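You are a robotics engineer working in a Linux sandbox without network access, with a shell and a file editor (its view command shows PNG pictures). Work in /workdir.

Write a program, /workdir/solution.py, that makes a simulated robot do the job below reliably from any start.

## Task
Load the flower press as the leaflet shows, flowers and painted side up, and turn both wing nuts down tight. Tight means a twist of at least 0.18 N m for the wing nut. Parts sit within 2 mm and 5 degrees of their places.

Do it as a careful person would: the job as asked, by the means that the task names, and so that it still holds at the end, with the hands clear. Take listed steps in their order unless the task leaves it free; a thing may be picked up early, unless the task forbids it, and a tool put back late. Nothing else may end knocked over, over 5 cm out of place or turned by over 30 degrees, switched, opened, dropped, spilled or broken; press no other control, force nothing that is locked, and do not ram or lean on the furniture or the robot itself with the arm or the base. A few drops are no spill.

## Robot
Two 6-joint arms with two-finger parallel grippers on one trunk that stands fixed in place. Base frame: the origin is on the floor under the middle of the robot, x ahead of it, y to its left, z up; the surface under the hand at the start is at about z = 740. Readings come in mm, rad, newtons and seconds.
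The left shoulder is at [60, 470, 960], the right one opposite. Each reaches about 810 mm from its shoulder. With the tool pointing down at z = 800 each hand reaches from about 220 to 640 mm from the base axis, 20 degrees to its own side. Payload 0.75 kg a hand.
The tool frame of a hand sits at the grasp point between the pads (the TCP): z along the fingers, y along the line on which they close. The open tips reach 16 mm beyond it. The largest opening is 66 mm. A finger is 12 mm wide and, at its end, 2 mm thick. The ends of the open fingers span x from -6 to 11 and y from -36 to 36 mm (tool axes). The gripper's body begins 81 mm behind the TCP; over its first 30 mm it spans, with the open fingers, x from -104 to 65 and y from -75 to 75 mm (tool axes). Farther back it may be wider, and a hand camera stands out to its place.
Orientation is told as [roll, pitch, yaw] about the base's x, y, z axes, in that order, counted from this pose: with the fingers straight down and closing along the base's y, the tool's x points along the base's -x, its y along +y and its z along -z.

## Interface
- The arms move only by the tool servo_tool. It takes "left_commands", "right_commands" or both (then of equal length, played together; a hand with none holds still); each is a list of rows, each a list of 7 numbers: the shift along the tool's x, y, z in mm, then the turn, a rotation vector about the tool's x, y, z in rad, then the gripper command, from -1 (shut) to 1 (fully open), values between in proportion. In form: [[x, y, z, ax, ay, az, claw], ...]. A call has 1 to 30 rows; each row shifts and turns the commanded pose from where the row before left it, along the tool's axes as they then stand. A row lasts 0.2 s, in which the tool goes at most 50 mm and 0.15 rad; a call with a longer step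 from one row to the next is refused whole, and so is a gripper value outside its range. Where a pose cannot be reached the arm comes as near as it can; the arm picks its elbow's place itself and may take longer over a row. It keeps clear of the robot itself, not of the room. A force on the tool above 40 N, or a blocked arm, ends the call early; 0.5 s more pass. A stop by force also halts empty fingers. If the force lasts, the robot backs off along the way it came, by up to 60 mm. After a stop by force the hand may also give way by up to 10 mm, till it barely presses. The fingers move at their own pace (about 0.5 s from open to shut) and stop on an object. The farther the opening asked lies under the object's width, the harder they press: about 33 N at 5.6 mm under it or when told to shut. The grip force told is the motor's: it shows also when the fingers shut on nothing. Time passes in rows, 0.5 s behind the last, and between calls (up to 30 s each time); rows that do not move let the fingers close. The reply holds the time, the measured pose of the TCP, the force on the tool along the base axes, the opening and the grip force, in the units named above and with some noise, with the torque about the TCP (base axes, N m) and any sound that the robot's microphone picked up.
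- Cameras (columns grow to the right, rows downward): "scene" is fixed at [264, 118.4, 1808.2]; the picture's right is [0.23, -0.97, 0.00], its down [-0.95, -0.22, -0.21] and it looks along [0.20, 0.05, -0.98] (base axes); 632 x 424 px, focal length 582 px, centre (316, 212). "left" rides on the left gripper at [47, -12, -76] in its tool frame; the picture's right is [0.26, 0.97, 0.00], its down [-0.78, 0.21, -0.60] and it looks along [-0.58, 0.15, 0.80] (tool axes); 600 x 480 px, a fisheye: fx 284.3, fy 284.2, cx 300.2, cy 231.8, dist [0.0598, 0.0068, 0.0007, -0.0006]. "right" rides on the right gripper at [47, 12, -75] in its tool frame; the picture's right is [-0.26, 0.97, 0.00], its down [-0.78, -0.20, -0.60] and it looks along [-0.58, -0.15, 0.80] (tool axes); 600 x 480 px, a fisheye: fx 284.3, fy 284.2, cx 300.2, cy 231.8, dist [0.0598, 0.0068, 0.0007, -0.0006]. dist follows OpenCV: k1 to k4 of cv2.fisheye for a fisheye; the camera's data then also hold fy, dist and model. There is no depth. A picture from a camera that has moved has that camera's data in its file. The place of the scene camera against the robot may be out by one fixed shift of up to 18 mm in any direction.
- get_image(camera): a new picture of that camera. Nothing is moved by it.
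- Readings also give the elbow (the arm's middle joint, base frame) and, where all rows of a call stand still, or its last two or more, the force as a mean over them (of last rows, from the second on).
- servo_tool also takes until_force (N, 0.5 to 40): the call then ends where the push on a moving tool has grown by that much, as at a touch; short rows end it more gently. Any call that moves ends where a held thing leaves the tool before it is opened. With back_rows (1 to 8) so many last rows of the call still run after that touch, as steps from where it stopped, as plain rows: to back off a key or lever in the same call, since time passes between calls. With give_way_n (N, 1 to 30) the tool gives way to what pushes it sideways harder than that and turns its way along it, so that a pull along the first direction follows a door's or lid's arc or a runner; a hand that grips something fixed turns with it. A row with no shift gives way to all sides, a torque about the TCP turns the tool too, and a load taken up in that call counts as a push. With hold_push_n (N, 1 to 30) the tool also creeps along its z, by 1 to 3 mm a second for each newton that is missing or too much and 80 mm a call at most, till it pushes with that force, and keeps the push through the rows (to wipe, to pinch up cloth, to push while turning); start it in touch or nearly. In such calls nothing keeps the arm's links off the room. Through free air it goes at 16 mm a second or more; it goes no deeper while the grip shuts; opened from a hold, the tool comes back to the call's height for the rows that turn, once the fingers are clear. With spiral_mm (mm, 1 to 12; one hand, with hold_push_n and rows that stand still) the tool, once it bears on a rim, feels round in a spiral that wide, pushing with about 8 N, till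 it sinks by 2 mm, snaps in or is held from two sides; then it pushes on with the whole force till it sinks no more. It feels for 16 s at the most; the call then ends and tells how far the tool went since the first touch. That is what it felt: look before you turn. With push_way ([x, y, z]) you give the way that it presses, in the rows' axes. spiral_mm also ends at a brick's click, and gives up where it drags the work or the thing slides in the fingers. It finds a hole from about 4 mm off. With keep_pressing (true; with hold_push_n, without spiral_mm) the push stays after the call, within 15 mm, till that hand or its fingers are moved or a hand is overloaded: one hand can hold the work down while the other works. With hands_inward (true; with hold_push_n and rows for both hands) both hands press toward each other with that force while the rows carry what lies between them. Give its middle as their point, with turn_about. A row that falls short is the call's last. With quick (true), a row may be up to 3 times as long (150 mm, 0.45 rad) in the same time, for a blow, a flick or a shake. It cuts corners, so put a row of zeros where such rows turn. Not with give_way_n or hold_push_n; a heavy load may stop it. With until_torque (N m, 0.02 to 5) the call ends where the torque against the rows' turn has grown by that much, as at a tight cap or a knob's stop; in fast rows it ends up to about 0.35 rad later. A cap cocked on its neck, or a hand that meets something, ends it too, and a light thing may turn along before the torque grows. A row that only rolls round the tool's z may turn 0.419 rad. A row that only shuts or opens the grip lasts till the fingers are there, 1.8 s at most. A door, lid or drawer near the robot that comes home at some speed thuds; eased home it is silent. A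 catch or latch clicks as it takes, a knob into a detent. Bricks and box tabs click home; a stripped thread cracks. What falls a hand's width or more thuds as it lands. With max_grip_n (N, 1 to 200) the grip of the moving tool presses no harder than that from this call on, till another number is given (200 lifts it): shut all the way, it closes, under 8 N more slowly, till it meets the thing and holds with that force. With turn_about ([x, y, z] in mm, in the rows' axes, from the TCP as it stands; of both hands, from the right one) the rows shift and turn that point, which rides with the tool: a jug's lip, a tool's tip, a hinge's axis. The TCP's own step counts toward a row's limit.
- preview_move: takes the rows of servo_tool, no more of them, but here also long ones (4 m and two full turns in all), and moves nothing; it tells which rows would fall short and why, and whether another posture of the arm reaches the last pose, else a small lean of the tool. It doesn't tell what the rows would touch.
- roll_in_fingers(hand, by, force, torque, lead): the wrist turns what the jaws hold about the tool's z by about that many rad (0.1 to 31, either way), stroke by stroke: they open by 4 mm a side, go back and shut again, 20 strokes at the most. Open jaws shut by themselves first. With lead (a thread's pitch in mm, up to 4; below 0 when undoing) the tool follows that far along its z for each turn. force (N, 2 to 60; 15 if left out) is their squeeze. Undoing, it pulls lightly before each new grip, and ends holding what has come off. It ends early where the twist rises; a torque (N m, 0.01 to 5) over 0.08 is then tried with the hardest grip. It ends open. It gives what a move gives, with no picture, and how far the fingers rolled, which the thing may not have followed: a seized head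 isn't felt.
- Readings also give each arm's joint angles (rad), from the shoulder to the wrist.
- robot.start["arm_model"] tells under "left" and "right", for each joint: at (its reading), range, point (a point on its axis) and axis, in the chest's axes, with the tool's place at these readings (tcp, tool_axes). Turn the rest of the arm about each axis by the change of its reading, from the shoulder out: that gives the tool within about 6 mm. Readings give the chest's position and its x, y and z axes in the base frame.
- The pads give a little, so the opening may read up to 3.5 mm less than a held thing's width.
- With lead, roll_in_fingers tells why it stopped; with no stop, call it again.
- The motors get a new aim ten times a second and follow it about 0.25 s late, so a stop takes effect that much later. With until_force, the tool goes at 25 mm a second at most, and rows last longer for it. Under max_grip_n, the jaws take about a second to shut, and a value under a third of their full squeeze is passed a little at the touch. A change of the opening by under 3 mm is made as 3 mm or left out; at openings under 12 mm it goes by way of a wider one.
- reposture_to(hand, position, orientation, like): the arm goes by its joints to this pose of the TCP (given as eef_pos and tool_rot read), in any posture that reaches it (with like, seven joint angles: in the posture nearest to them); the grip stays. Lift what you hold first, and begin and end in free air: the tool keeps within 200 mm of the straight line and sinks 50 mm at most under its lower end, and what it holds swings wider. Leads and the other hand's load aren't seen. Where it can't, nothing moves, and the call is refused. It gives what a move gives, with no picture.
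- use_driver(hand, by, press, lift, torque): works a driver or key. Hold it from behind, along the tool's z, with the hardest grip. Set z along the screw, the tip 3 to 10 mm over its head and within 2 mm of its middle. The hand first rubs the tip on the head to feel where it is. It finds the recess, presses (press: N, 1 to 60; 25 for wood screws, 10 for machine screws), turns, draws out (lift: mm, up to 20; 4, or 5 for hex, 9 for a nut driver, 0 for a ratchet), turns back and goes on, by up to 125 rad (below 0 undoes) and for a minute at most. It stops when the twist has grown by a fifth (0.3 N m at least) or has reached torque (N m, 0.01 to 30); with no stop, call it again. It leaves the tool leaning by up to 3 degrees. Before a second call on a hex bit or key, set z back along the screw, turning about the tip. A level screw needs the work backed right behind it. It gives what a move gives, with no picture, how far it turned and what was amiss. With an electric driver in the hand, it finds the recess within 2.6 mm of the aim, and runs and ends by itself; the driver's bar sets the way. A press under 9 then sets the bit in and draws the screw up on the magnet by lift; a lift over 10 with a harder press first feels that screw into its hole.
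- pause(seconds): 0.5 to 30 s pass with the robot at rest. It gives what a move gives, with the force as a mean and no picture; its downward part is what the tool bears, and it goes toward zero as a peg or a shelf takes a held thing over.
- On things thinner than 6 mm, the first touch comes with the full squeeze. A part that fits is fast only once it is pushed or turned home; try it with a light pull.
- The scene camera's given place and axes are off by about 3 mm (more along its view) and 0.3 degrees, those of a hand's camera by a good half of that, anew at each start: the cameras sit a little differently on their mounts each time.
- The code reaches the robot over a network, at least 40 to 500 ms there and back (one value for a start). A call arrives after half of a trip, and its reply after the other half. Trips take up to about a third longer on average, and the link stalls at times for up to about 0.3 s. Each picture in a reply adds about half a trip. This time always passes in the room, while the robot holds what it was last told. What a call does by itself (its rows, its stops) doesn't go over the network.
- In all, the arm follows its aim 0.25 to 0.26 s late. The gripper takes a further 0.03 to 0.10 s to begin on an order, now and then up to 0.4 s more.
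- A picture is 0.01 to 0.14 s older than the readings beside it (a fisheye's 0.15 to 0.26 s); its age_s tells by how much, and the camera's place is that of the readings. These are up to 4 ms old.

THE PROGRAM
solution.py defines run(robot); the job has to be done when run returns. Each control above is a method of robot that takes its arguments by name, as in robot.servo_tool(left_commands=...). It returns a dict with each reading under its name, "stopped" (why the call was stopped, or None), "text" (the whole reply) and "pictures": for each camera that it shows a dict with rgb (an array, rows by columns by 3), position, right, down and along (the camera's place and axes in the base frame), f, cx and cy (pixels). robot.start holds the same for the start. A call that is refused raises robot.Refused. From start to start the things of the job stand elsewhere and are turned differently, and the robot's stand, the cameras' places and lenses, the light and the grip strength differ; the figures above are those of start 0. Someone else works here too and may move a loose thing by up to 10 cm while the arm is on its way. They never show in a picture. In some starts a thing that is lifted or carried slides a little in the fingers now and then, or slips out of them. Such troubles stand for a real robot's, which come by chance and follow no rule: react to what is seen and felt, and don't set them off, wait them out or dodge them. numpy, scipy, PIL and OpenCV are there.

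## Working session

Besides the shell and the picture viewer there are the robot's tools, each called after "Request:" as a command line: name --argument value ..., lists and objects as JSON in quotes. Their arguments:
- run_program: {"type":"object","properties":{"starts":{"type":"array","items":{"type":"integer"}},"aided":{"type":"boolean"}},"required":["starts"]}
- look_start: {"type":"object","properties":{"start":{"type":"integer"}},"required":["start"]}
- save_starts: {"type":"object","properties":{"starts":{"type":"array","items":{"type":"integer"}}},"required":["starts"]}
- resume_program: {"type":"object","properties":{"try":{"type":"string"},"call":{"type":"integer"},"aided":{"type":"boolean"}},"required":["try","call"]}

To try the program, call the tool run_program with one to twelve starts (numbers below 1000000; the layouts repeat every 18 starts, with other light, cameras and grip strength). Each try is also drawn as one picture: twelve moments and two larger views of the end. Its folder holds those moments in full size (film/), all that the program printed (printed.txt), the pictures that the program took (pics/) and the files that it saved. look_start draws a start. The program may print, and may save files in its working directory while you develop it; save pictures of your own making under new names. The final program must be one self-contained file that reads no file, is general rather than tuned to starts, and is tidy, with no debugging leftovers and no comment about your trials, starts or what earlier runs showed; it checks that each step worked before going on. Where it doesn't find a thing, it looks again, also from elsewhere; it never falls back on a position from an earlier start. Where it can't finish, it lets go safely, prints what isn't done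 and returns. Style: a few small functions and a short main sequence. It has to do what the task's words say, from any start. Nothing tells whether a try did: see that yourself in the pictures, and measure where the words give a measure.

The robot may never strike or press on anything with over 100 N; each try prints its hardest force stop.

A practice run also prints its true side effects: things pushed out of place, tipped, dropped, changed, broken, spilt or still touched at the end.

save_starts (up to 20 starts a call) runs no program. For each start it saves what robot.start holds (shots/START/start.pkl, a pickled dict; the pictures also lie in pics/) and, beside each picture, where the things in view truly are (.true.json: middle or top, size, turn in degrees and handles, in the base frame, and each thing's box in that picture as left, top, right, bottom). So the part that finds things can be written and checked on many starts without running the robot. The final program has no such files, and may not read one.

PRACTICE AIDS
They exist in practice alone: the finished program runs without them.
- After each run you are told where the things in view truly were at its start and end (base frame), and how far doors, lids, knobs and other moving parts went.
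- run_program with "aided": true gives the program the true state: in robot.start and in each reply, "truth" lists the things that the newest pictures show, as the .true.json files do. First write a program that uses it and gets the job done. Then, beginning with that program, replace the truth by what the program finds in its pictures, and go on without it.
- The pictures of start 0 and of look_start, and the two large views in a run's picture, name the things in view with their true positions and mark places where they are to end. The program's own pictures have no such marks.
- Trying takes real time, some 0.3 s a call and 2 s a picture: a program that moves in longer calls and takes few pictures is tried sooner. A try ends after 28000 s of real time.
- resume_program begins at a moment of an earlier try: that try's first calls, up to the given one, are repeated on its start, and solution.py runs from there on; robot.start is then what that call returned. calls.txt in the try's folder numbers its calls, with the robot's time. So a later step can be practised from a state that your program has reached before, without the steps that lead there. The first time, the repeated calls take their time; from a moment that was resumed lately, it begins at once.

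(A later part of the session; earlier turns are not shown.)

```bash
cd /workdir && cat src/c_see.py src/d_find.py
```

```text
# ---------------------------------------------------------------- pictures

class View:
    """A picture of a hand camera, and the camera's pose in the frame in which things are sought."""

    def __init__(self, picture, mount, joints, opening):
        self.joints, self.pose = joints, mount
        self.focal, self.centre = np.array([picture["f"], picture["fy"]]), np.array([picture["cx"], picture["cy"]])
        self.lens = np.r_[picture["dist"][::-1], 1]
        self.clear = self.free_of_fingers(picture["rgb"].shape[:2], opening)
        rgb = cv2.GaussianBlur(picture["rgb"].astype(np.float32), (0, 0), .6) + 2
        r, g, b = cv2.split(rgb)
        table = (g > .97 * r) & (g > 1.1 * b) & (g > 50) & (self.clear > 0)
        self.rgb = rgb / np.median(rgb[table] if table.any() else rgb.reshape(-1, 3), 0)

    def free_of_fingers(self, shape, opening):
        rows, columns = np.indices(shape)
        clear = (np.hypot(columns - self.centre[0], rows - self.centre[1]) < 340) & (rows < 410)
        clear = clear.astype(np.uint8)
        share = np.linspace(0, 1, 6)[:, None, None, None]
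        hull = (FINGER[:, None] * share + FINGER * (1 - share)).reshape(-1, 3) + (0, opening / 2, 0)
        for sign in (1, -1):
            cv2.fillConvexPoly(clear, cv2.convexHull(self.pixels(np.eye(4), hull * (1, sign, 1)).astype(np.int32)), 0)
        return cv2.erode(clear, np.ones((7, 7), np.uint8)).astype(np.float32)

    def pixels(self, pose, points):
        p = place(inv(self.pose) @ pose, points)
        off_axis = np.hypot(p[..., 0], p[..., 1]) + 1e-9
        angle = np.arctan2(off_axis, p[..., 2])
        return p[..., :2] * (angle * np.polyval(self.lens, angle ** 2) / off_axis)[..., None] * self.focal + self.centre

    def colours(self, pose, points):
        """For a 2-D array of points: tint (red and blue, against the table's), brightness and whether seen."""
        pixels = self.pixels(pose, points)
        rgb = sample(self.rgb, pixels)
        return tint_of(rgb), rgb[..., 1], sample(self.clear, pixels) > .99


def tint_of(rgb):
    return np.log((rgb[..., ::2] + 1e-3) / (rgb[..., 1:2] + 1e-3))


def grid(half_x, half_y, step):
    x, y = np.meshgrid(np.arange(-half_x, half_x + step / 2, step), np.arange(-half_y, half_y + step / 2, step))
    return np.dstack([x, y, 0 * x])


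def sample(image, pixels):
    return cv2.remap(image, pixels.astype(np.float32), None, cv2.INTER_LINEAR)


def ring(centre, radius, count):
    """Outline of a level circle: rows of point, tangent and weight."""
    a = np.linspace(0, 2 * np.pi, count, endpoint=False)
    return np.c_[centre + radius * np.c_[np.cos(a), np.sin(a), 0 * a], -np.sin(a), np.cos(a), 0 * a, 1 + 0 * a]


def line(start, end, count, weight=1.):
    way = np.subtract(end, start, dtype=float)
    return np.c_[start + np.outer((np.arange(count) + .5) / count, way), np.tile([*way / norm(way), weight], (count, 1))]


def slab(eye, thickness):
    """Outline of a plate whose top is at z = 0; where a side shows, its edges are less distinct."""
    corners = np.array([(1, -1), (1, 1), (-1, 1), (-1, -1), (1, -1)]) * (85, 27)
    sides = []
    for a, b in zip(corners, corners[1:]):
        shows = (eye[:2] - (a + b) / 2) @ (a + b) > 0
        for z in {-thickness * shows, 0 if thickness > 8 else -thickness * shows}:
            sides.append(line((*a, z), (*b, z), 45, .2 if shows else 1))
    return np.vstack(sides)


def plate_outline(thickness):
    return lambda eye: np.vstack([slab(eye, thickness)] + [ring((x, 0, 0), 3.7, 20) for x in BOLTS])


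def bolt_outline(eye, x, low):
    """The silhouette of a bolt, anticlockwise: its flanks and the far rim of its chamfered tip."""
    away = np.array([x - eye[0], -eye[1], 0]) + (1e-6, 0, 0)
    sine, slant = min(3 / norm(away), 1), norm(away) / (eye[2] - BOLT_LENGTH)
    away /= norm(away)
    left, right = ((x, 0, 0) + 3 * (side * np.sqrt(1 - sine ** 2) * np.cross((0, 0, 1), away) - sine * away) for side in (1, -1))
    rim = ring((x, 0, BOLT_LENGTH - 1), 3, 40)
    outward = (rim[:, :3] - (x, 0, 0)) @ away / 3
    rim[outward * slant > 1, :3] = ring((x, 0, BOLT_LENGTH), 2, 40)[outward * slant > 1, :3]
    foot, top = (0, 0, max(low + 2.5, BOLT_LENGTH - 20)), (0, 0, BOLT_LENGTH - 1.5)
    return np.vstack([line(right + foot, right + top, 12, min(slant, 1)), rim[outward > -sine], line(left + top, left + foot, 12, min(slant, 1))])


def bolts_outline(stack, bolts=BOLTS):
    return lambda eye: np.vstack([bolt_outline(eye, x, stack) for x in bolts])


def press_outline(stack):
    """Outline of the base, whose top is at z = 0, under a stack of some height."""
    return lambda eye: np.vstack([slab(eye, THICKNESS["base"] + stack) + (0, 0, stack, 0, 0, 0, 0), bolts_outline(stack)(eye)])


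def washer_outline(eye):
    """Of each of its two walls, the rim that shows against the ground."""
    rows = np.vstack([ring(0, 9, 40), ring(0, 3.5, 20)])
    rows[:, 2] = -2 * ((rows[:, :2] @ eye[:2] > 0) == (np.arange(60) < 40))
    return rows


def nut_outline(eye):
    """Rims of the hub and of the wings: z is the nut's axis, from its foot, and y runs along the wings."""
    parts, face = [], 1.4 * np.sign(eye[0])
    for z, radius, faces in ((0, 7, eye[2] < 0), (8.3, 6, eye[2] > 8.3)):
        rim = ring((0, 0, z), radius, 24)
        parts += [rim, ring((0, 0, z), 3.4, 16)] if faces else [rim[rim[:, :2] @ eye[:2] > 0]]
    for side in (1, -1):
        for (y, z), (y2, z2) in zip(WING, WING[1:]):
            shows = (z2 - z) * (side * eye[1] - y) > (y2 - y) * (eye[2] - z)
            parts += [line((x, side * y, z), (x, side * y2, z2), 5, .5 if shows else 1) for x in (face, -face)[:1 + shows]]
    rows = np.vstack(parts)
    sight = eye - rows[:, :3]
    x, y, z = (rows[:, :3] + np.arange(1, 26.)[:, None, None] * sight / norm(sight, axis=1, keepdims=True)).T
    hub = (abs(np.hypot(x, y) - 5) < 1.7 - z / 8.3) & (abs(z - 4.15) < 4)
    wing = (abs(x) < 1.2) & np.all([(z2 - z1) * (abs(y) - y1) < (y2 - y1) * (z - z1) for (y1, z1), (y2, z2) in zip(WING, np.roll(WING, -1, 0))], 0)
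    return rows[~np.any(hub | wing, 1)]


OUTLINES = {kind: plate_outline(thickness) for kind, thickness in THICKNESS.items()}
OUTLINES.update(base=press_outline(0), washer=washer_outline, nut=nut_outline)


def project(view, pose, outline):
    """The rows of an outline, their pixels and the directions along them in the picture."""
    rows = outline((inv(pose) @ view.pose)[:3, 3])
    pixels = view.pixels(pose, rows[:, :3])
    along = view.pixels(pose, rows[:, :3] + .1 * rows[:, 3:6]) - pixels
    return rows, pixels, along / (norm(along, axis=1, keepdims=True) + 1e-12)


def trace(view, pose, outline, radius):
    """Finds the edge across each point of an outline, within so many pixels."""
    rows, pixels, along = project(view, pose, outline)
    across = along[:, ::-1] * (-1, 1)
    steps = np.arange(-radius - 1, radius + 1.1, .5)
    spots = pixels[:, None] + across[:, None] * steps[:, None]
    profile = sum(sample(view.rgb, spots + k * along[:, None]) for k in (-1, 0, 1)) @ CONTRAST.T / 3
    slope = norm(profile[:, 2:] - profile[:, :-2], axis=2)
    best = np.argmax(slope[:, 1:-1] * np.exp(-.5 * (steps[2:-2] / radius) ** 2), 1)
    a, b, c = (slope[np.arange(len(rows)), best + k] for k in range(3))
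    offset = steps[2 + best] + .5 * np.clip(.5 * (a - c) / np.minimum(a - 2 * b + c, -1e-6), -1, 1)
    seen = sample(view.clear, spots).min(1) > .99
    return rows[seen, :3], (pixels + across * offset[:, None])[seen], across[seen], rows[seen, 6], b[seen] > 4


def fit(view, guess, outline, slack, radii=(12, 8, 5, 3, 2, 2), pivot=None):
    """Moves a pose until its outline lies on the picture's edges; slack is how far it may shift and turn about a pivot.

    Gives the pose, its information matrix and the share of the visible outline that was matched.
    """
    pivot = guess if pivot is None else pivot
    change, prior, attached = np.zeros(6), np.diag(1 / np.square(slack)), inv(pivot) @ guess

    def misses(change):
        return ((view.pixels(pivot @ twist(change) @ attached, points) - edge) * across).sum(1)

    for radius in radii:
        points, edge, across, worth, found = trace(view, pivot @ twist(change) @ attached, outline, radius)
        slopes = np.stack([misses(change + 1e-4 * e) - misses(change - 1e-4 * e) for e in np.eye(6)], 1) / 2e-4
        for _ in range(3):
            miss = misses(change)
            pull = slopes.T * worth * found / (1 + (miss / (.2 * radius)) ** 2) * (2 / radius) ** 2
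            information = pull @ slopes
            change = change - np.linalg.solve(information + prior, pull @ miss + prior @ change)
    return pivot @ twist(change) @ attached, information, worth[found & (abs(misses(change)) < .8)].sum() / (worth.sum() + 8)


def any_edge(view, spots, across):
    step = np.square((sample(view.rgb, spots + 1.5 * across) - sample(view.rgb, spots - 1.5 * across)) @ CONTRAST.T).sum(2)
    return step / (step + 150)


def outer_edge(view, spots, across):
    """Whether the ground's tint ends just here, as it does at no shadow and at no glint."""
    ground, outer, inner = (tint_of(sample(view.rgb, spots + k * across)) for k in (12, 2, -2))
    return np.exp(-np.square(norm(outer - ground, axis=2) / .15)) - np.exp(-np.square(norm(inner - ground, axis=2) / .15))


def evidence(view, pose, outline, offsets, judge):
    """How much edge a picture shows along an outline, for each of many small shifts of its pose."""
    rows, pixels, along = project(view, pose, outline)
    slopes = [view.pixels(shift(*e) @ pose, rows[:, :3]) - pixels for e in np.eye(3)]
    worth = rows[:, 6] * (sample(view.clear, pixels[None])[0] > .99)
    return judge(view, pixels + np.tensordot(offsets, slopes, 1), along[:, ::-1] * (-1, 1)) @ worth / (worth.sum() + 8)


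def seek(view, guesses, outline, slack, span, pivot=None, judge=any_edge, tries=8, radii=(3, 2, 2)):
    """Slides some guesses by up to span mm, level or in a pivot's x and y, and gives the best fit of the likeliest."""
    step = min(norm(guesses[0][:3, 3] - view.pose[:3, 3]) / 150, span / 6)
    offsets = grid(span, span, step).reshape(-1, 3) @ (np.eye(3) if pivot is None else pivot[:3, :3].T)
    scores = np.array([evidence(view, guess, outline, offsets, judge) for guess in guesses])
    fits = []
    for _ in range(tries):
        which, where = np.unravel_index(scores.argmax(), scores.shape)
        scores[which, norm(offsets - offsets[where], axis=1) < 2.1 * step] = 0
        start = shift(*offsets[where]) @ guesses[which]
        fits.append(fit(view, start, outline, slack, radii, shift(*start[:3, 3]) if pivot is None else pivot))
    return max(fits, key=lambda found: found[2])


# ---------------------------------------------------------------- finding things

class Thing:
    """A part of the press: its kind, its pose, the information matrix of that pose and how well its outline matched."""

    def __init__(self, kind, pose, information=None, matched=0, stack=0, ground=TABLE):
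        self.kind, self.pose, self.information, self.matched = kind, pose, information, matched
        self.stack, self.ground = stack, ground

    def outline(self, eye):
        return (press_outline(self.stack) if self.stack else OUTLINES[self.kind])(eye)

    def spot(self):
        """The point 10 mm above its ground about which a wing nut or a washer lies."""
        return np.r_[place(self.pose, BOUNDS[self.kind].mean(0))[:2], self.ground + 10]

    def covers(self, point, margin=0):
        if self.kind in STANCES:
            return norm((point - self.spot())[:2]) < 15
        return np.all(abs(place(inv(self.pose), point)[:2]) < BOUNDS[self.kind][0, :2] + margin)


def standing(pose):
    """A fitted pose of the base, set level on the table with its x axis to the left."""
    return flat(*pose[:2, 3], RESTING["base"], heading(pose) % np.pi)


def unrolled(pose):
    """A wing nut's pose; if it lies, then turned about its axis until its wings are level."""
    return pose @ turn("z", np.arctan(pose[2, 1] / pose[2, 0])) if pose[2, 2] < .7 else pose


def spot_shapes(mask, seen, step, inner, outer, least):
    """Places and turns at which a map's mask fills one shape and is empty in a rim around it, best first."""
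    size = int(norm(outer, axis=1).max() / step) + 1
    angles = np.radians(np.arange(0, 180, 6))
    scores = []
    for angle in angles:
        kernels = np.zeros((2, 2 * size + 1, 2 * size + 1), np.float32)
        for kernel, corners in zip(kernels, (inner, outer)):
            corners = corners @ turn("z", angle)[:2, :2].T / step + size
            cv2.fillPoly(kernel, [np.round(corners * 16).astype(np.int32)], 1, shift=4)
        kernels[1] -= cv2.dilate(kernels[0], np.ones((5, 5), np.uint8))
        filled, spilt = (cv2.filter2D(np.where(seen, mask, unknown).astype(np.float32), -1, kernel / kernel.sum())
                         for kernel, unknown in zip(kernels, (.6, .3)))
        scores.append(filled - spilt)
    best, which = np.max(scores, 0), np.argmax(scores, 0)
    peaks = np.argwhere((best > least) & (best == cv2.dilate(best, np.ones((size | 1, size | 1), np.uint8))))
    return [(tuple(p), angles[which[tuple(p)]]) for p in sorted(peaks, key=lambda p: -best[tuple(p)])]


def box(half_x, half_y):
    return np.array([(1., 1), (-1, 1), (-1, -1), (1, -1)]) * (half_x, half_y)


def has_bolts(view, pose, stack=0):
    """Whether metal shows where the bolts would stand, on a top that is in view and of another colour."""
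    bolts, _, seen = view.colours(pose, [[(bolt, 0, z) for z in np.linspace(max(stack + 3, 10), 45, 18)] for bolt in BOLTS])
    top, _, shown = view.colours(pose @ shift(z=stack), grid(81, 21, 6))
    return (np.sum((norm(bolts - METAL, axis=2) < .17) & seen) > max(.6 * seen.sum(), 10)
            and np.mean((norm(top - METAL, axis=2) > .15) & (norm(top, axis=2) > .17) & shown) > .5)


def kind_of_plate(view, pose):
    """Tells a plate by the colour of its margin, its flowers and its bolts or holes; None if it is no plate."""
    points = grid(81, 23, 1)
    tint, light, seen = view.colours(pose, points)
    x, y = abs(points[..., 0]), abs(points[..., 1])
    if seen.mean() < .65:
        return None
    margin = seen & (y > 19)
    red, blue = ground = np.median(tint[margin], 0)
    flowers = tint[seen & (x < 55) & (y < 16) & (norm(tint - ground, axis=2) > .25)]
    holes = [light[seen & (np.hypot(points[..., 0] - b, y) < 2.5)] for b in BOLTS]
    holes = [np.median(hole) < .82 * np.median(light[margin]) for hole in holes if len(hole) > 15]
    plain = len(flowers) < 300
    if plain and red > .3 and blue < 0 and has_bolts(view, pose):
        return "base"
    if not holes or not all(holes):
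        return None
    if plain:
        return "pad" if red > .3 and blue < 0 else None
    if blue > 0:
        return "fern" if red > .25 else "daisy"
    return "violet" if np.median(flowers[:, 1]) > .4 else "board"


def table_map(view, height, step):
    """The table below a view as a map: its points, their tint, and which of them are well seen."""
    span = min(1.7 * (view.pose[2, 3] - TABLE), 450)
    points = grid(span, span, step) + (*view.pose[:2, 3], height)
    tint, _, seen = view.colours(np.eye(4), points)
    seen &= (norm(points - view.pose[:3, 3], axis=2) < 2 * (view.pose[2, 3] - TABLE)) & (abs(points[..., 0] - 520) < 330) & (abs(points[..., 1]) < 760)
    x, y, width, height = cv2.boundingRect(seen.astype(np.uint8))
    part = np.s_[max(y - 20, 0):y + height + 20, max(x - 20, 0):x + width + 20]
    return points[part], tint[part], seen[part]


def oblongs(view, height, half_x=85, half_y=27):
    """Places and turns of the oblongs of some size that stand out from the table."""
    points, tint, seen = table_map(view, height, 2.5)
    shapes = spot_shapes(norm(tint, axis=2) > .2, seen, 2.5, box(half_x - 3, half_y - 3), box(half_x + 11, half_y + 11), .42)
    return [(*points[at][:2], yaw) for at, yaw in shapes]


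def find_press(view, stack):
    """The base, standing level with a stack of some height on it."""
    found = []
    for x, y, yaw in oblongs(view, RESTING["base"] + stack / 2):
        guesses = [flat(x, y, RESTING["base"], yaw + more) for more in (-.05, 0, .05)]
        pose, information, matched = seek(view, guesses, press_outline(stack), (15, 15, 1, .003, .003, .2), 12, radii=(6, 3, 2, 2))
        if matched > .6 and has_bolts(view, pose, stack):
            found.append(Thing("base", standing(pose), information, matched, stack))
    return found


def find_plates(view):
    plates = []
    for x, y, yaw in oblongs(view, TABLE + 16):
        pose = fit(view, flat(x, y, TABLE + 16, yaw), OUTLINES["pad"], LOOSE)[0]
        kind = kind_of_plate(view, pose)
        if kind:
            level = flat(x, y, RESTING.get(kind, TABLE + 12), heading(pose))
            pose, information, matched = max((fit(view, start, OUTLINES[kind], LOOSE, (8, 5, 3, 2, 2)) for start in (pose, level)), key=lambda found: found[2])
            if matched > (.6 if kind == "base" else .7) and all(norm(pose[:3, 3] - other.pose[:3, 3]) > 30 for other in plates):
                plates.append(Thing(kind, pose, information, matched))
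    return plates


def metal_spots(view, ground=TABLE):
    """Small patches of metal that lie at some height within the table's bounds: their areas and places."""
    points, tint, seen = table_map(view, ground + 10, 1.25)
    bare = (norm(tint, axis=2) < .17) & seen
    metal = (norm(tint - METAL, axis=2) < .15) & seen & ~bare
    radius = norm(grid(32.5, 32.5, 1.25), axis=2)
    area = cv2.filter2D(metal * 1., -1, np.clip(1 - (radius / 20) ** 2, 0, 1)) - cv2.filter2D(np.where(seen, metal, .1), -1, 1. * (abs(radius - 27) < 5))
    within = cv2.erode(bare.astype(np.uint8), np.ones((11, 11), np.uint8))
    if within.any():
        cv2.fillConvexPoly(within, cv2.convexHull(cv2.findNonZero(within)), 1)
    peaks = (area > 25) & (area == cv2.dilate(area, np.ones((21, 21), np.uint8))) & (within > 0) & (abs(points[..., 0] - 473) < 257)
    return list(zip(area[peaks], points[peaks]))


def turn_washer(view, pose):
    """A washer's pose with the y axis where fingers find room: across the ridge that bears it, or else beside the ridge."""
    if pose[2, 2] < .985:
        return pose @ turn("z", np.arctan2(pose[2, 1], pose[2, 0]))
    yaw = next((yaw for *rest, yaw in oblongs(view, TABLE + 4, 39, 20) if norm(rest - pose[:2, 3]) < 60), 0)
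    return flat(*pose[:3, 3], yaw + np.pi / 2 * (pose[2, 3] > RIDGE - 5))


def metal_share(view, kind, pose):
    """How much of a washer, a standing nut's hub or a lying nut's wings shows as metal while the ground about it does not."""
    def share(points):
        tint, _, seen = view.colours(np.eye(4), points[None])
        return np.mean((norm(tint - METAL, axis=2) < .2) & (norm(tint, axis=2) > .12) & seen)

    wings = np.array([(0, side * y, z) for y, z in (WING + WING.mean(0)) / 2 for side in (1, -1)])
    body = ring(0, 6.2, 24) if kind == "washer" else ring((0, 0, 8), 4.7, 24) if pose[2, 2] > .7 else wings
    points = place(pose, body[:, :3])
    return share(points) * min(1.3 - share(ring(points.mean(0), 24, 24)[:, :3]), 1)


def small_guesses(view, spot, kind):
    """The ways in which a wing nut or a washer may lie about a spot 10 mm above its ground, fitted to a near view."""
    for stance in STANCES[kind]:
        step = 10 if kind == "nut" else 30 if stance[2, 2] < 1 else 360
        guesses = [flat(*spot - (0, 0, 10), yaw) @ stance for yaw in np.radians(np.arange(0, 360, step))]
        pose, _, matched = seek(view, guesses, OUTLINES[kind], SMALL_SLACK[kind], 8, tries=5)
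        matched *= metal_share(view, kind, pose)
        if matched > .3:
            yield Thing(kind, pose, matched=matched, ground=spot[2] - 10)


def confirm_small(view, guesses):
    """The guess that a view from another side bears out best; None if it bears out none."""
    for thing in guesses:
        pose, _, matched = seek(view, [thing.pose], thing.outline, SMALL_SLACK[thing.kind], 4, tries=3)
        thing.matched = np.sqrt(thing.matched * matched * metal_share(view, thing.kind, pose))
    thing = max(guesses, key=lambda thing: thing.matched)
    if thing.matched > .39:
        thing.pose = turn_washer(view, thing.pose) if thing.kind == "washer" else unrolled(thing.pose)
        return thing


def washer_on(view, seat):
    """The pose of a washer that lies flat around a bolt near a seat, and how well it shows."""
    pose, _, matched = seek(view, [seat], lambda eye: washer_outline(eye)[:40], (1, 1, 1, .003, .003, .01), 8)
    hole = np.median(view.colours(pose, ring(0, 1.2, 8)[None, :, :3])[0][0], 0)
    note("seated", (inv(seat) @ pose)[:3, 3], round(matched, 2), round(metal_share(view, "washer", pose), 2), round(norm(hole - METAL), 2))
    record("fit", "washer", pose)
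    return pose, matched * metal_share(view, "washer", pose) * (norm(hole - METAL) < .2)


def nut_on(view, seat, heights=(0, 3, 6), span=5):
    """The pose of a wing nut that stands at one of some heights above a seat, and how well it shows."""
    guesses = [seat @ flat(0, 0, z, yaw) for z in heights for yaw in np.arange(0, np.pi, .1)]
    pose, _, matched = seek(view, guesses, nut_outline, (1, 1, 1, .01, .01, .1), span)
    note("nut", (inv(seat) @ pose)[:3, 3].round(1), round(heading(pose), 2), round(matched, 2))
    record("fit", "nut", pose)
    return pose, matched
```

```bash
cd /workdir && cat src/f_survey.py src/g_plan.py
```

```text
# ---------------------------------------------------------------- the survey

def hand(x, y, z, yaw=0., tilt=0.):
    """Tool pose; yaw is where its camera looks, and a negative tilt points the fingers that way too."""
    return flat(x, y, z, yaw) @ DOWN @ turn("y", tilt)


def bearing(arm, point):
    return np.arctan2(*(point[:2] - SHOULDER[arm.side][:2])[::-1])


class Job:
    """Both arms, and what is known of the table."""

    def __init__(self, robot):
        self.rig = Rig(robot)
        self.arms = [Arm(self.rig, "left"), Arm(self.rig, "right")]
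        self.things, self.busy, self.table = [], list(self.arms), Table()
        self.site, self.layers, self.strokes = None, [], Counter()
        self.washers, self.nuts, self.snug, self.tight = set(), set(), set(), set()
        self.mishaps, self.dice = 0, np.random.default_rng(0)

    def use(self, arm):
        """Parks the other arm at its side of the table."""
        for other in self.busy:
            if other is not arm:
                rise(other, 880)
                other.move(hand(330, 470 * other.sign, 980))
        self.busy = [arm]
        return arm

    def missing(self):
        """The kinds of the things that should lie on the table and are not listed."""
        kinds = ["base", *LAYERS[len(self.layers):], *["washer"] * (2 - len(self.washers)), *["nut"] * (2 - len(self.nuts))]
        return Counter(kinds) - Counter(thing.kind for thing in self.things)

    @property
    def press(self):
        return must(next(iter(self.all("base")), None), "the base")

    def stack(self):
        return sum(THICKNESS[kind] for kind in self.layers)

    def all(self, *kinds):
        return [thing for thing in self.things if thing.kind in kinds]


def aloft(arm, pose, height=CLEAR):
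    """A pose raised to a height, and drawn toward the shoulder as far as that takes."""
    inward = flat(0, 0, 0, bearing(arm, pose[:3, 3]))[:3, 0] * -1
    for back in range(0, 200, 5):
        raised = shift(*back * inward + (0, 0, max(height - pose[2, 3], 0))) @ pose
        if arm.solve(raised)[2] > BEND + .25:
            break
    return raised


def rise(arm, height=CLEAR):
    if arm.pose()[2, 3] < height - 8:
        return arm.move(aloft(arm, arm.pose(), height), straight=True, pace=.6)


def travel(arm, goal, height=CLEAR):
    """Goes to a pose over the top of all that is on the table."""
    stopped = rise(arm, height) or arm.move(aloft(arm, goal, height))
    if stopped or goal[2, 3] < height and arm.move(goal, straight=True, pace=.6) not in (None, "out of reach"):
        raise Trouble("the arm was stopped on its way")


SWEEPS = ([(420, y, -90, tilt) for y, tilt in ((120, -20), (110, 0), (210, 0), (330, 0), (460, 0), (590, 0), (700, 0))],
          [(x, y, 0, 0) for x, y in ((270, 560), (400, 560), (540, 500), (520, 260), (400, 140), (270, 120))],
          [(x, y, -70, tilt) for x, y, tilt in ((330, 60, -10), (330, 200, 0), (520, 180, -15), (560, 280, 0), (560, 400, 0), (500, 530, 0), (400, 660, 0))])


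def sweep(job, arm, number):
    """Yields views of the arm's half of the table; each number gives other ones."""
    job.use(arm).grip(10)
    for x, y, yaw, tilt in SWEEPS[number]:
        travel(arm, hand(x, y * arm.sign, 1020, np.radians(yaw) * arm.sign, np.radians(tilt)))
        yield arm.look()


def circle(job, arm, point):
    """Yields near views of a point, with the hand turned and tilted in many ways."""
    job.use(arm)
    for yaw, tilt, distance in ((-1.5, 0, 110), (-.8, -.4, 130), (0, -.1, 110), (.8, .3, 140), (1.5, -.3, 110), (2.4, .5, 90)):
        for back in np.linspace(0, .5, 11):
            aim = point + back * (SHOULDER[arm.side] - point) * (1, 1, 0)
            M = hand(*aim, bearing(arm, point) + arm.sign * yaw, tilt) @ shift(z=-distance)
            if arm.reaches(M):
                arm.move(M)
                yield arm.look()
                break


def look_at(job, arm, point, distance=90):
    """A view of a point from above, from as near as the arm gets, and from another side after each mishap."""
    poses = (hand(*point, bearing(arm, point) + yaw, tilt) @ shift(15, 0, -distance - back) for back in (0, 50, 100, 150)
             for tilt in (0, -.3, -.6, -.8) for yaw in np.roll((0, .6, -.6, 1.2, -1.2), job.mishaps))
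    travel(job.use(arm), next((pose for pose in poses if arm.reaches(pose)), arm.pose()), TABLE + 130)
    return arm.look()


def look_again(arm):
    """A view of the same point with the camera on another side of the hand."""
    poses = (arm.pose() @ shift(-15) @ turn("z", roll) @ shift(15) for roll in (2.2, -2.2, 1.6, -1.6, 1, -1))
    arm.move(next(filter(arm.reaches, poses), arm.pose()))
    return arm.look()


def find_small(job, arm, point, kinds):
    """A wing nut or a washer, not listed and not on a bolt, about a point 10 mm above its ground; None if there is none."""
    job.use(arm).grip(66)
    view = look_at(job, arm, point)
    guesses = [guess for _, spot in metal_spots(view, point[2] - 10) for kind in kinds
               if norm(spot - point) < 40 and not any(thing.covers(spot) for thing in job.all(*STANCES))
               for guess in small_guesses(view, spot, kind)
               if all(norm((guess.spot() - place(press.pose, (bolt, 0, 0)))[:2]) > 7 for press in job.all("base") for bolt in BOLTS)]
    thing = confirm_small(look_again(arm), guesses) if guesses else None
    note("small", np.array(point), sorted((round(float(g.matched), 2) for g in guesses), reverse=True)[:3], thing and (thing.kind, thing.pose[:3, 3], thing.pose[2, 2].round(2)))
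    thing and record("fit", thing.kind, thing.pose)
    return thing


def look_for_small(job, views, likely):
    """Goes near some likely places and then the patches of metal on the table until all washers and wing nuts are listed."""
    spots = sorted((spot for view in views for spot in metal_spots(view)), key=lambda spot: max(spot[1][0] - 600, 0) - spot[0])
    visited = []
    for spot in likely + [spot for _, spot in spots]:
        kinds = [kind for kind in STANCES if kind in job.missing()]
        if (kinds and len(visited) < 16 and all(norm(spot - other) > 20 for other in visited)
                and not any(thing.covers(spot, 3) for thing in job.things if spot[2] < TABLE + 20)):
            visited.append(spot)
            job.things += filter(None, [find_small(job, job.arms[int(spot[1] < 0)], spot, kinds)])


def measure_press(job, view):
    """Measures the press by its outline; it may have turned about the part of it that is under the hand."""
    press = job.press
    near = shift(np.clip(place(inv(press.pose), view.pose[:3, 3])[0], *BOLTS))
    guesses = [press.pose @ near @ turn("z", yaw) @ inv(near) for yaw in (0, -.02, .02, -.05, .05, -.1, .1, -.15, .15, -.2, .2)]
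    pose, _, matched = seek(view, guesses, press.outline, (5, 5, .3 if press.stack else 1.5, .003, .003, .05), 9, radii=(5, 3, 2, 2))
    note("press", untwist(inv(press.pose) @ pose) * (1, 1, 1, 1e3, 1e3, 1e3), round(matched, 2))
    record("fit", job.stack(), pose)
    if matched < .42:
        raise Trouble("the press is not where it was")
    press.pose = standing(pose)
    return pose


def look_at_press(job, arm):
    return measure_press(job, look_at(job, arm, job.press.pose[:3, 3] + (0, 0, job.stack())))


def seat(job, view, bolt):
    """Where the top of a washer around a bolt would be, as a view shows the press."""
    return measure_press(job, view) @ shift(bolt, 0, STACK + 2)


def sides(job, bolt):
    """The arm on a bolt's side, and the other one."""
    return job.arms[::np.sign(bolt)]


def review_bolts(job):
    """Corrects the lists of the washers and wing nuts that are on the bolts; gives places on the board where more may lie."""
    for bolt in set(BOLTS) - job.snug:
        arm = job.use(sides(job, bolt)[0])
        arm.grip(66)
        view = look_at(job, arm, place(job.press.pose, (bolt, 0, STACK)), 70)
        top = seat(job, view, bolt)
        job.nuts.discard(bolt)
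        if nut_on(view, top)[1] > SHOWN:
            job.nuts.add(bolt)
            job.washers.add(bolt)
        elif (shown := washer_on(view, top)[1]) > .5:
            job.washers.add(bolt)
        elif shown < .35 and not job.strokes[bolt]:
            job.washers.discard(bolt)
    return list(place(job.press.pose, [(x, 0, STACK + 10) for x in (-60, 60, 0)]))


def list_plates(job, plates):
    """Lists the press and the best matched of some plates, each once, as far as their kinds are missing."""
    for plate in sorted(plates, key=lambda plate: (plate.kind != "base", -plate.matched)):
        if (plate.kind in job.missing() and plate.pose[0, 3] < 775
                and all(norm((plate.pose - other.pose)[:2, 3]) > 25 for other in job.all(plate.kind, "base"))):
            job.things.append(plate)


def take_stock(job, fresh=()):
    """Lists the things on the table and maps it, looking from more places while some are missing."""
    known = [thing.spot() for thing in job.all(*STANCES)]
    views, plates, job.things = [], [], []
    for number in range(len(SWEEPS)):
        if number or not fresh:
            fresh = [view for arm in job.arms for view in sweep(job, arm, number)]
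        views += fresh
        for view in fresh:
            plates += find_press(view, job.stack()) + [plate for plate in find_plates(view) if plate.kind != "base"]
        job.things = job.all(*STANCES)
        list_plates(job, plates)
        look_for_small(job, views, known + (review_bolts(job) if job.stack() == STACK and job.all("base") else []))
        note("groups", dict(job.missing()), [(t.kind, round(float(t.matched), 2), *t.pose[:3, 3].round().tolist()) for t in job.things])
        if not job.missing():
            break
    job.table = Table(views)


def study(arm, view):
    """Keeps a view's plates for calibrate, and gives them."""
    plates = [plate for plate in find_plates(view) if plate.kind in RESTING]
    for plate in plates:
        arm.remember(view, plate)
    return plates


def survey(job):
    """Calibrates both arms on the plates and lists the things on the table."""
    views, plates = [], []
    for arm in job.arms:
        for view in sweep(job, arm, 0):
            views.append((arm, view))
            plates += study(arm, view)
        near = [plate.pose[:3, 3] for plate in plates if plate.kind != "base" and (plate.pose[1, 3] - 80) * arm.sign > 0]
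        if not near:
            raise Trouble(f"the {arm.side} hand's camera shows no plate")
        for view in circle(job, arm, np.mean(near, 0)):
            study(arm, view)
        calibrate([arm])
    middle = min(plates, key=lambda plate: abs(plate.pose[1, 3]) + plate.pose[0, 3]).pose[:3, 3]
    for arm in job.arms[::-1]:
        views.append((arm, look_at(job, arm, middle, 140)))
        study(*views[-1])
    calibrate(job.arms)
    take_stock(job, [arm.posed(view) for arm, view in views])


# ---------------------------------------------------------------- planning

class Table:
    """A map of where the table is bare."""

    def __init__(self, views=()):
        self.points = grid(400, 800, CELL) + (550, 0, TABLE + 5)
        self.bare = self.points[..., 0] < 230
        for view in views:
            tint, _, seen = view.colours(np.eye(4), self.points)
            near = norm(self.points - view.pose[:3, 3], axis=2) < 2 * (view.pose[2, 3] - TABLE)
            self.bare |= seen & near & (norm(tint, axis=2) < .17)

    def cells(self, points):
        return (points[..., :2] - self.points[0, 0, :2]) / CELL

    def heights(self, things, gone=()):
        """Height of the top of whatever stands on each cell."""
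        heights = np.where(self.bare, TABLE, TABLE + 19).astype(np.float32)
        for thing in [*gone, *(thing for thing in things if thing not in gone)]:
            corners = place(thing.pose, BOUNDS[thing.kind])
            outline = cv2.convexHull(np.round(self.cells(corners)).astype(np.int32))
            cv2.fillConvexPoly(heights, outline, TABLE if thing in gone else corners[:, 2].max())
        return heights

    def under(self, heights, points):
        return sample(heights, self.cells(points)[None])[0]


def block(half_x, half_y, low, high):
    return np.array([(*corner, z) for corner in box(half_x, half_y) for z in (low, high)])


BOUNDS = {kind: block(87, 29, -thickness, 0) for kind, thickness in THICKNESS.items()}
BOUNDS.update(base=block(89, 31, -14, BOLT_LENGTH), washer=block(9, 9, -2, 0), nut=block(9, 19, -2, 19))
BODY = np.array([(x, y, z) for xs, half, z in (((-22, 0, 22), 78, -70), ((40, 58), 22, -68), ((66,), 22, -80), ((-104, -90, -75, -60), 35, -86))
                 for x in xs for y in np.linspace(-half, half, half // 7 + 1)])


def fingers(opening):
    return np.array([(x, side * (opening / 2 + y), z) for z, (left, right), thick in
                     ((16, (-2.5, 7.5), 2), (8, (-5, 10), 5), (0, (-8, 12), 7), (-20, (-16, 16), 14), (-55, (-32, 32), 24))
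                     for x in np.linspace(left, right, 3) for y in (0, thick) for side in (1, -1)])


class Grasp:
    """A way to hold a thing: the tool's pose in the thing's frame, the width held, and how little it is liked."""

    def __init__(self, point, width, cost, yaw=0, tilt=0, lean=0):
        yaw, tilt, lean = np.radians([yaw, tilt, lean])
        self.pose = flat(*point, yaw) @ DOWN @ turn("y", tilt) @ turn("x", lean) @ shift(*-PINCH)
        self.width, self.opening, self.cost = width, min(width + 12, 66), cost
        self.fingers = fingers(self.opening)

    def fits(self, width):
        return -4 < width - self.width < 2


def grasps(thing):
    if thing.kind == "base" and thing.stack < STACK:
        return [Grasp((bolt, 0, max(thing.stack + 13, 30)), 6, (tilt / 25) ** 2, yaw, -tilt)
                for bolt in BOLTS for yaw in range(0, 360, 15) for tilt in (0, 15, 30, 42, 52)]
    if thing.kind == "washer":
        scope = 90 if thing.pose[2, 3] < thing.ground + 3.5 else 30
        return [Grasp((0, 0, 0), 18, (tilt / 15) ** 2 + 3 * abs(yaw) / scope, flip + yaw, -tilt)
                for flip in (0, 180) for yaw in range(-scope, scope + 1, 15) for tilt in (0, 10, 20, 30, 40, -20, -40)]
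    if thing.kind == "nut":
        return ([Grasp((0, 0, 12), 33, 0, flip, tilt) for flip in (0, 180) for tilt in range(-160, 161, 5)]
                + [Grasp((0, 0, 6), 11, 4, yaw, 0, lean) for lean in (90, -90) for yaw in range(0, 360, 5)])
    z = thing.stack - min(THICKNESS[thing.kind] / 2, 4)
    return [Grasp((-end * x, 0, z), 54, cost + (tilt / 15) ** 2 + abs(lean) / 2, 90 - 90 * end, -tilt, lean)
            for x, cost in ((28, 0), (14, .5), (60, 1)) for end in (1, -1) for tilt in (0, 10, 20, 28, 36, 44) for lean in (0, 8, -8)]


def strain(job, arm, pose, grasp, heights):
    """How awkward a pose of the hand is; infinite where it is out of reach or its body meets something."""
    body, tips = place(pose, BODY), place(pose, grasp.fingers)
    if tips[:, 2].min() < TABLE or np.any(body[:, 2] < np.maximum(job.table.under(heights, body) + 6, TABLE + 13)) or not arm.reaches(pose):
        return np.inf
    q, tops = arm.solve(pose), np.minimum(job.table.under(heights, tips), RESTING["base"] + max(job.stack(), 6))
    return (.03 * np.maximum(tops - tips[:, 2], 0).sum() + max(abs(q[5]) - 2, 0) * 3 + max(BEND + .8 - q[2], 0) * 2
            + 1 - abs(pose[2, 2]) + 2 * sum(norm(q - barred) < .3 for barred in arm.barred))


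def swings_clear(arm, thing, grasp, goal):
    """Whether a load stays off the robot's body and above the things on the table on its way to a goal."""
    start, end = (arm.solve(aloft(arm, pose @ grasp.pose)) for pose in (thing.pose, goal))
    way = np.vstack([place(arm.tool(q) @ inv(grasp.pose), BOUNDS[thing.kind]) for q in np.linspace(start, end, 9)])
    return way[:, 0].min() > min(TRUNK, way[:8, 0].min() - 5) and way[:, 2].min() > TABLE + 45


def plan(job, things, goals, choices=grasps):
    """The best arm, thing, grasp and goal; goals gives pairs of a cost and a pose for a thing. Mishaps vary the choice."""
    best, least = None, np.inf
    for thing in things:
        heights, picks = job.table.heights(job.things, [thing]), []
        for grasp in choices(thing):
            lift = max(thing.ground + 1.5 - place(thing.pose @ grasp.pose, grasp.fingers)[:, 2].min(), 0)
            grasp.pose = inv(thing.pose) @ shift(z=lift) @ thing.pose @ grasp.pose
            cost = grasp.cost + .2 * lift - 5 * (thing.ground > TABLE + 20) + job.mishaps * job.dice.random() / 2
            picks += [(cost + strain(job, arm, thing.pose @ grasp.pose, grasp, heights), arm, grasp) for arm in job.arms if lift < 7]
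        ends = sorted(goals(thing), key=lambda end: end[0])
        for cost, arm, grasp in sorted(picks, key=lambda pick: pick[0]):
            for extra, goal in ends:
                if cost + extra >= least - .05:
                    break
                total = cost + extra + strain(job, arm, goal @ grasp.pose, grasp, heights)
                if total < least and swings_clear(arm, thing, grasp, goal):
                    best, least = (arm, thing, grasp, goal), total
    note("plan", best and (best[0].side, best[1].kind, best[1].pose[:3, 3].round(), best[2].cost, round(least, 1), best[3][:3, 3].round()))
    return best


def room(job, gone, more=()):
    """A function that tells how far points of the table are from anything that stands on it."""
    bare = job.table.heights([*job.things, *more], gone) <= TABLE
    distance = cv2.distanceTransform(cv2.medianBlur(bare.astype(np.uint8), 3), cv2.DIST_L2, 5) * CELL
    return lambda points: job.table.under(distance, np.array(points))


def end_hold(arm, press):
    """A pose in which an arm holds the loaded press by the end on its side, leaning outward; None if there is none."""
    end = np.sign(press[1, 0]) * arm.sign
    poses = (press @ Grasp((75 * end, 0, STACK - 3), 54, 0, 90 + 90 * end, -tilt).pose for tilt in (45, 49, 42))
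    return next((pose for pose in poses if arm.reaches(pose)), None)


def workable(job, press):
    """Whether each arm reaches the bolt on its side and can hold its end of the press."""
    bolts = place(press, [(bolt, 0, 0) for bolt in BOLTS])
    return all(norm((bolts - SHOULDER[arm.side])[:, :2], axis=1).min() < 565 and end_hold(arm, press) is not None for arm in job.arms)


def work_places(job, gone):
    """Poses for the base with their costs, the best of each turn: on bare table, near both arms and with room to drift."""
    distance, places = room(job, gone), []
    for yaw in (0, -.1, .1, -.2, .2, -.3, .3, -.4, .4):
        options = []
        for x, y in product(range(257, 400, 4), range(-90, 91, 15)):
            pose = flat(x, y, RESTING["base"], np.pi / 2 + yaw)
            gap = distance(place(pose, grid(85, 27, 9).reshape(-1, 3))).min()
            if gap > 4 and workable(job, shift(-2) @ pose):
                far = np.array([norm((place(pose, (bolt, 0, 0)) - shoulder)[:2]) for bolt in BOLTS for shoulder in SHOULDER.values()])
                tight = sum(not workable(job, shift(-drift) @ pose) for drift in (6, 10, 14))
                options.append((max(35 - gap, 0) / 8 + 10 / gap + np.maximum(far - 590, 0).sum() / 20 + tight / 2
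                                + abs(x - 277) / 100 + abs(y) / 100 + 2 * abs(yaw), pose))
        places += sorted(options, key=lambda option: option[0])[:2]
    return sorted(places, key=lambda option: option[0])


def nut_places(job, nut, upright, arms):
    """Poses on bare table, out of the press's way and near one of some arms, in which a nut may be put down."""
    distance = room(job, [nut], [Thing("base", job.site)])
    spots = grid(90, 345, 15).reshape(-1, 3) + (370, 0, TABLE)
    far = np.min([norm((spots - SHOULDER[arm.side])[:, :2], axis=1) for arm in arms], 0)
    costs = np.maximum(90 - distance(spots), 0) / 15 + norm(spots - nut.pose[:3, 3], axis=1) / 400 + np.maximum(far - 480, 0) / 40
    chosen = []
    for i in np.argsort(costs):
        if len(chosen) < 8 and far[i] < 575 and distance(spots[i:i + 1]) > 30 and all(norm(spots[i] - spots[j]) > 70 for j in chosen):
            chosen.append(i)
    if upright:
        stances = [(lean ** 2 * 12, shift(z=7 * abs(np.sin(lean))) @ turn("y", lean)) for lean in (0, -.2, .2, -.4, .4, -.55, .55)]
    else:
        stances = [(0, shift(-9, 0, 7) @ turn("y", np.pi / 2))]
    return [(costs[i] + cost, flat(*spots[i], yaw) @ stance) for i in chosen for yaw in np.radians(np.arange(0, 360, 45)) for cost, stance in stances]
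```

```bash
cd /workdir && sed -n 174,372p runs/034_start163/notes.txt | cut -c1-230 | grep -vE "^small .* \[\] None" | head -130; cat a121.py; cat a92.py | head -50
```

```text
STEP add_washer -70 t 1429.0 call 616
plan ('right', 'washer', array([382.,  11., 756.]), 0.0, np.float64(3.1), array([274., -68., 798.]))
refit washer [ 0.55 -0.33 -0.03  0.42  1.29  0.01] 0.84
refit washer [ 0.33 -0.07 -0.14  0.71  5.06  0.03] 0.82
at grasp [ 0.37 -0.12 -0.06  3.95  1.81 -3.19]
in hand washer [ 0.13 -0.05 -0.02  1.36 -9.7   0.05] 0.79 16.7 [ 2.24  0.12 11.04]
press [-0.28 -0.06 -0.04 -0.    0.74 -1.86] 0.77
bolts [-0.83 -0.23  0.01 -0.02  0.29 -0.01] 0.3
TROUBLE the bolts do not show as they should
in hand washer [ 0.2   0.13  0.08  1.04 30.07 -0.08] 0.76 16.0 [ 2.44  0.25 11.13]
set down [ 0.52 -0.93  1.09 -4.51  1.21  0.44]
press [ 0.14  0.4   0.09 -0.74  0.6  -4.42] 0.82
nut [4.7 1.2 0.1] -3.01 0.2
seated [-5.8   0.47  0.11] 0.25 0.25 0.3
press [ 0.88 -0.49  0.11 -0.14  3.44 -0.36] 0.88
nut [-5.1  0.4  5.9] 2.75 0.32
seated [ 8.29 -0.36 -0.03] 0.25 0.17 0.26
small [381.36  11.86 750.  ] [0.86, 0.72, 0.6] ('washer', array([380.99,  12.86, 755.79]), np.float64(1.0))
small [385.28 106.69 750.  ] [0.86, 0.71, 0.62] ('washer', array([385.87, 106.02, 755.53]), np.float64(1.0))
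small [280.41 177.6  750.  ] [0.63] ('nut', array([280.69, 177.9 , 739.84]), np.float64(1.0))
small [ 341.14 -180.05  750.  ] [0.61] ('nut', array([ 341.14, -180.36,  740.02]), np.float64(1.0))
groups {} [('base', 0.89, 275.0, 3.0, 754.0), ('washer', 0.86, 381.0, 13.0, 756.0), ('washer', 0.86, 386.0, 106.0, 756.0), ('nut', 0.63, 281.0, 178.0, 740.0), ('nut', 0.61, 341.0, -180.0, 740.0)]
STEP add_washer -70 t 1667.7 call 713
plan ('left', 'washer', array([381.,  13., 756.]), 0.0, np.float64(2.7), array([275., -67., 798.]))
refit washer [-0.71 -0.09 -0.12  0.07 -4.63 -0.02] 0.88
refit washer [-0.01 -0.23 -0.14  0.98 -4.8   0.05] 0.82
at grasp [-0.39  0.04  1.07  0.89 -1.56  3.92]
in hand washer [ -0.71   0.11  -0.05   0.49 -11.28   0.01] 0.77 16.0 [2.2  0.06 9.88]
press [-1.1   0.29  0.12 -0.03 -0.2  -0.9 ] 0.73
bolts [ 0.02 -0.25 -0.01 -0.29 -0.07 -0.44] 0.59
in hand washer [-0.38  1.06  0.03  1.87 77.29 -0.07] 0.7 16.0 [1.74 1.12 9.94]
lined up 2 [ 0.15 -0.21] [6.07]
in hand washer [  0.25  -0.92   0.05  -0.22 -61.14  -0.07] 0.57 16.0 [2.06 0.2  9.95]
SUNK washer [-0.5] 0.015 [-3.9, 9.0, 2.2]
in hand washer [ 0.31  0.62 -0.01  0.09  1.79  0.  ] 0.27 4.6 [2.37 0.82 9.94]
TROUBLE the washer is not in the fingers
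press [-0.89  0.27  0.1   0.05 -1.82  5.67] 0.75
nut [-2.5  2.2  3.2] 2.49 0.31
seated [-6.46  1.74  0.26] 0.35 0.25 0.3
press [-0.12 -0.22 -0.26 -0.52  0.53  2.57] 0.78
nut [-4.8 -0.1 -0. ] -3.08 0.27
seated [ 6.98 -0.12 -0.16] 0.27 0.29 0.3
small [385.87 106.02 750.  ] [0.88, 0.78, 0.61] ('washer', array([386.29, 106.87, 755.58]), np.float64(1.0))
small [280.69 177.95 750.  ] [0.65, 0.21] ('nut', array([280.55, 178.18, 739.88]), np.float64(1.0))
small [ 341.1  -180.35  750.  ] [0.66, 0.44, 0.35] ('nut', array([ 340.79, -180.35,  739.9 ]), np.float64(1.0))
small [274.98 -57.93 801.  ] [0.3] None
groups {'washer': 1} [('base', 0.89, 274.0, 2.0, 754.0), ('washer', 0.88, 386.0, 107.0, 756.0), ('nut', 0.65, 281.0, 178.0, 740.0), ('nut', 0.66, 341.0, -180.0, 740.0)]
press [ 0.34  0.46 -0.03 -0.04 -1.31 -3.08] 0.69
nut [-2.5  2.5  3. ] 2.53 0.31
seated [8.17 0.15 0.11] 0.35 0.25 0.24
press [-0.21 -0.94 -0.17 -0.82  0.41  2.43] 0.83
nut [ 3.  -2.3  0.1] 2.06 0.28
seated [5.78 1.13 0.25] 0.27 0.33 0.29
small [275.43 -57.8  801.  ] [0.23] None
small [692.45 599.36 750.  ] [0.26] None
small [280.15 -97.92 750.  ] [0.0] None
small [281.49  99.9  750.  ] [0.0] None
groups {'washer': 1} [('washer', 0.88, 386.0, 107.0, 756.0), ('nut', 0.65, 281.0, 178.0, 740.0), ('nut', 0.66, 341.0, -180.0, 740.0), ('base', 0.89, 275.0, 2.0, 754.0)]
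press [ 0.35  0.04 -0.03 -0.18 -0.5  -1.42] 0.75
nut [ 5.4 -4.2  6.3] 3.02 0.31
seated [-1.99  4.96 -0.12] 0.35 0.58 0.3
press [ 0.42  0.04 -0.31 -1.22  0.48  9.09] 0.8
nut [-5.4  1.5  2.6] -2.99 0.23
seated [ 6.86 -1.12 -0.15] 0.27 0.29 0.31
small [275.05 -57.62 801.  ] [0.28] None
small [ 266.54 -101.75  750.  ] [0.19] None
small [269.37 100.48 750.  ] [0.0] None
groups {'washer': 1} [('washer', 0.88, 386.0, 107.0, 756.0), ('nut', 0.65, 281.0, 178.0, 740.0), ('nut', 0.66, 341.0, -180.0, 740.0), ('base', 0.9, 274.0, 2.0, 754.0)]
STEP add_washer -70 t 2671.3 call 1107
plan ('left', 'washer', array([386., 107., 756.]), 0.0, np.float64(3.7), array([275., -68., 798.]))
refit washer [-0.03  0.14 -0.12  0.94 -5.65 -0.  ] 0.87
refit washer [-0.08 -0.43 -0.07  0.32 -2.57 -0.03] 0.84
at grasp [ 0.24 -0.07  0.61  0.66  1.87 -2.81]
in hand washer [ -0.06  -0.06   0.    -2.67 -20.12  -0.02] 0.72 16.7 [ 2.19  0.03 10.39]
press [ -0.75  -0.18  -0.01   1.88   1.2  -13.52] 0.81
bolts [ 0.96 -0.18  0.    0.    0.    0.01] 0.62
in hand washer [ 0.07  0.09 -0.01 -1.6  -1.29 -0.03] 0.61 16.7 [ 2.26  0.12 10.37]
lined up 4 [-0.14  0.32] [5.78]
in hand washer [  0.12  -0.15  -0.     1.36 -53.55   0.33] 0.56 16.7 [ 2.41 -0.03 10.36]
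SUNK washer [5.75] 0.015 [2.5, -6.2, 1.9]
press [-0.31  0.28 -0.21  2.58  2.02  0.82] 0.81
seated [ 1.02  0.17 -0.23] 0.83 1.0 0.06
STEP add_washer 70 t 2743.5 call 1142
plan None
TROUBLE found no way to take a washer
press [-1.23 -1.58  0.26 -0.45 -0.49  6.62] 0.72
nut [ 5.2  2.5 -0.2] 3.1 0.25
seated [ 0.99 -0.19 -0.67] 0.75 1.0 0.09
press [ 0.21 -0.32  0.09  0.92  1.6   0.18] 0.71
nut [ 1.8 -3.   2.9] 2.77 0.28
seated [ 8.56 -1.6  -0.23] 0.29 0.17 0.26
small [280.56 178.15 750.  ] [0.61, 0.34, 0.28] ('nut', array([280.44, 177.83, 739.89]), np.float64(1.0))
small [ 340.79 -180.39  750.  ] [0.59, 0.29, 0.23] ('nut', array([ 341.21, -180.27,  739.95]), np.float64(1.0))
small [238.43 107.51 750.  ] [0.24] None
groups {'washer': 1} [('base', 0.82, 274.0, 3.0, 754.0), ('nut', 0.61, 280.0, 178.0, 740.0), ('nut', 0.59, 341.0, -180.0, 740.0)]
press [-0.49  0.33  0.03 -0.09  0.43 -0.94] 0.73
nut [-0.9  4.3  5.9] 1.98 0.27
seated [ 1.23  0.08 -0.06] 0.75 1.0 0.1
press [ 0.59 -0.11  0.13  1.11  1.48  0.27] 0.67
nut [-4.8 -2.3  5.9] 3.04 0.27
seated [ 8.5  -0.83 -0.25] 0.35 0.17 0.25
small [238.43 107.51 750.  ] [0.28] None
small [280.13 -92.09 750.  ] [0.0, 0.0, 0.0] None
small [692.91 599.08 750.  ] [0.27] None
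small [280.95 100.28 750.  ] [0.0] None
groups {'washer': 1} [('nut', 0.61, 280.0, 178.0, 740.0), ('nut', 0.59, 341.0, -180.0, 740.0), ('base', 0.82, 274.0, 3.0, 754.0)]
press [-1.29  0.32  0.01 -0.2   0.15  3.24] 0.72
nut [2.7 4.8 6.5] 2.17 0.28
seated [ 0.9  -0.16 -0.64] 0.77 1.0 0.1
press [ 0.33 -0.27  0.15  0.93  2.02 -0.25] 0.71
nut [-5.6 -3.9  3.3] -3.09 0.27
seated [-8.25 -1.16 -0.09] 0.25 0.17 0.24
small [238.43 107.51 750.  ] [0.26] None
small [270.75 -91.59 750.  ] [0.34, 0.0] None
small [268.6  102.13 750.  ] [0.0, 0.0] None
groups {'washer': 1} [('nut', 0.61, 280.0, 178.0, 740.0), ('nut', 0.59, 341.0, -180.0, 740.0), ('base', 0.86, 274.0, 3.0, 754.0)]
STEP add_washer 70 t 3662.4 call 1503
plan None
TROUBLE found no way to take a washer
press [ 0.    0.61 -0.21 -0.19  0.75  3.75] 0.68
nut [-2.6  2.1  2.9] 2.43 0.36
seated [ 0.03 -0.   -0.3 ] 0.83 1.0 0.07
press [-1.23 -0.77 -0.03 -0.75  1.35  3.46] 0.78
nut [-4.8 -0.2 -0.1] -3.1 0.26
seated [5.71 1.36 0.17] 0.29 0.33 0.29
small [280.42 177.9  750.  ] [0.6, 0.22] ('nut', array([280.54, 178.1 , 739.82]), np.float64(1.0))
small [ 341.2  -180.24  750.  ] [0.63, 0.45, 0.41] ('nut', array([ 340.66, -180.53,  739.97]), np.float64(1.0))
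small [ 251.9  -108.64  750.  ] [0.5] ('washer', array([266.16, -76.93, 752.01]), np.float64(0.5))
groups {} [('base', 0.87, 275.0, 2.0, 754.0), ('nut', 0.6, 281.0, 178.0, 740.0), ('nut', 0.63, 341.0, -181.0, 740.0), ('washer', 0.5, 266.0, -77.0, 752.0)]
STEP add_washer 70 t 3864.9 call 1580
from a92 import *
import sys
s,c0,c1=map(int,sys.argv[2:5])
for e in entries(sys.argv[1],s):
    if e[0]=='truth' and e[1] and c0<=e[2]<=c1:
        print(e[2],[(t['name'][:9],t['centre'],t['yaw']) for t in e[1] if any(k in t['name'] for k in('base','wing','board'))])
from a63 import *
S27=[108,110,111,112,114,116,117,119,120,121,123,125]
def bolt_fits(run,starts,step):
    for s in starts:
        last=None;n='';cur='';T=None
        for e in entries(run,s):
            if e[0]=='truth': T=e[1]
            if e[0]=='pic': last=e
            if e[0]=='note':
                n=e[1]
                if n.startswith('STEP'): cur=n
            if e[0]=='fit' and n.startswith('bolts') and cur.split()[1]==step:
                yield s,cur,last,e,n,T; n=''
if __name__=='__main__':
    ims=[];D=[]
    for s,cur,e,f,n,T in bolt_fits('027',S27,sys.argv[1]):
        b=int(cur.split()[2]);v=view(e)
        D.append((s,b,e,f[2],T))
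        ims.append(crop(v,f[2],bolts_outline(37,[b]),(b,0,44),16,230,f'{s} {n[6:20]}'))
    pickle.dump(D,open(f'bolts_{sys.argv[1]}.pkl','wb'))
    print(len(ims));sheet(ims[:30],6,1)
```

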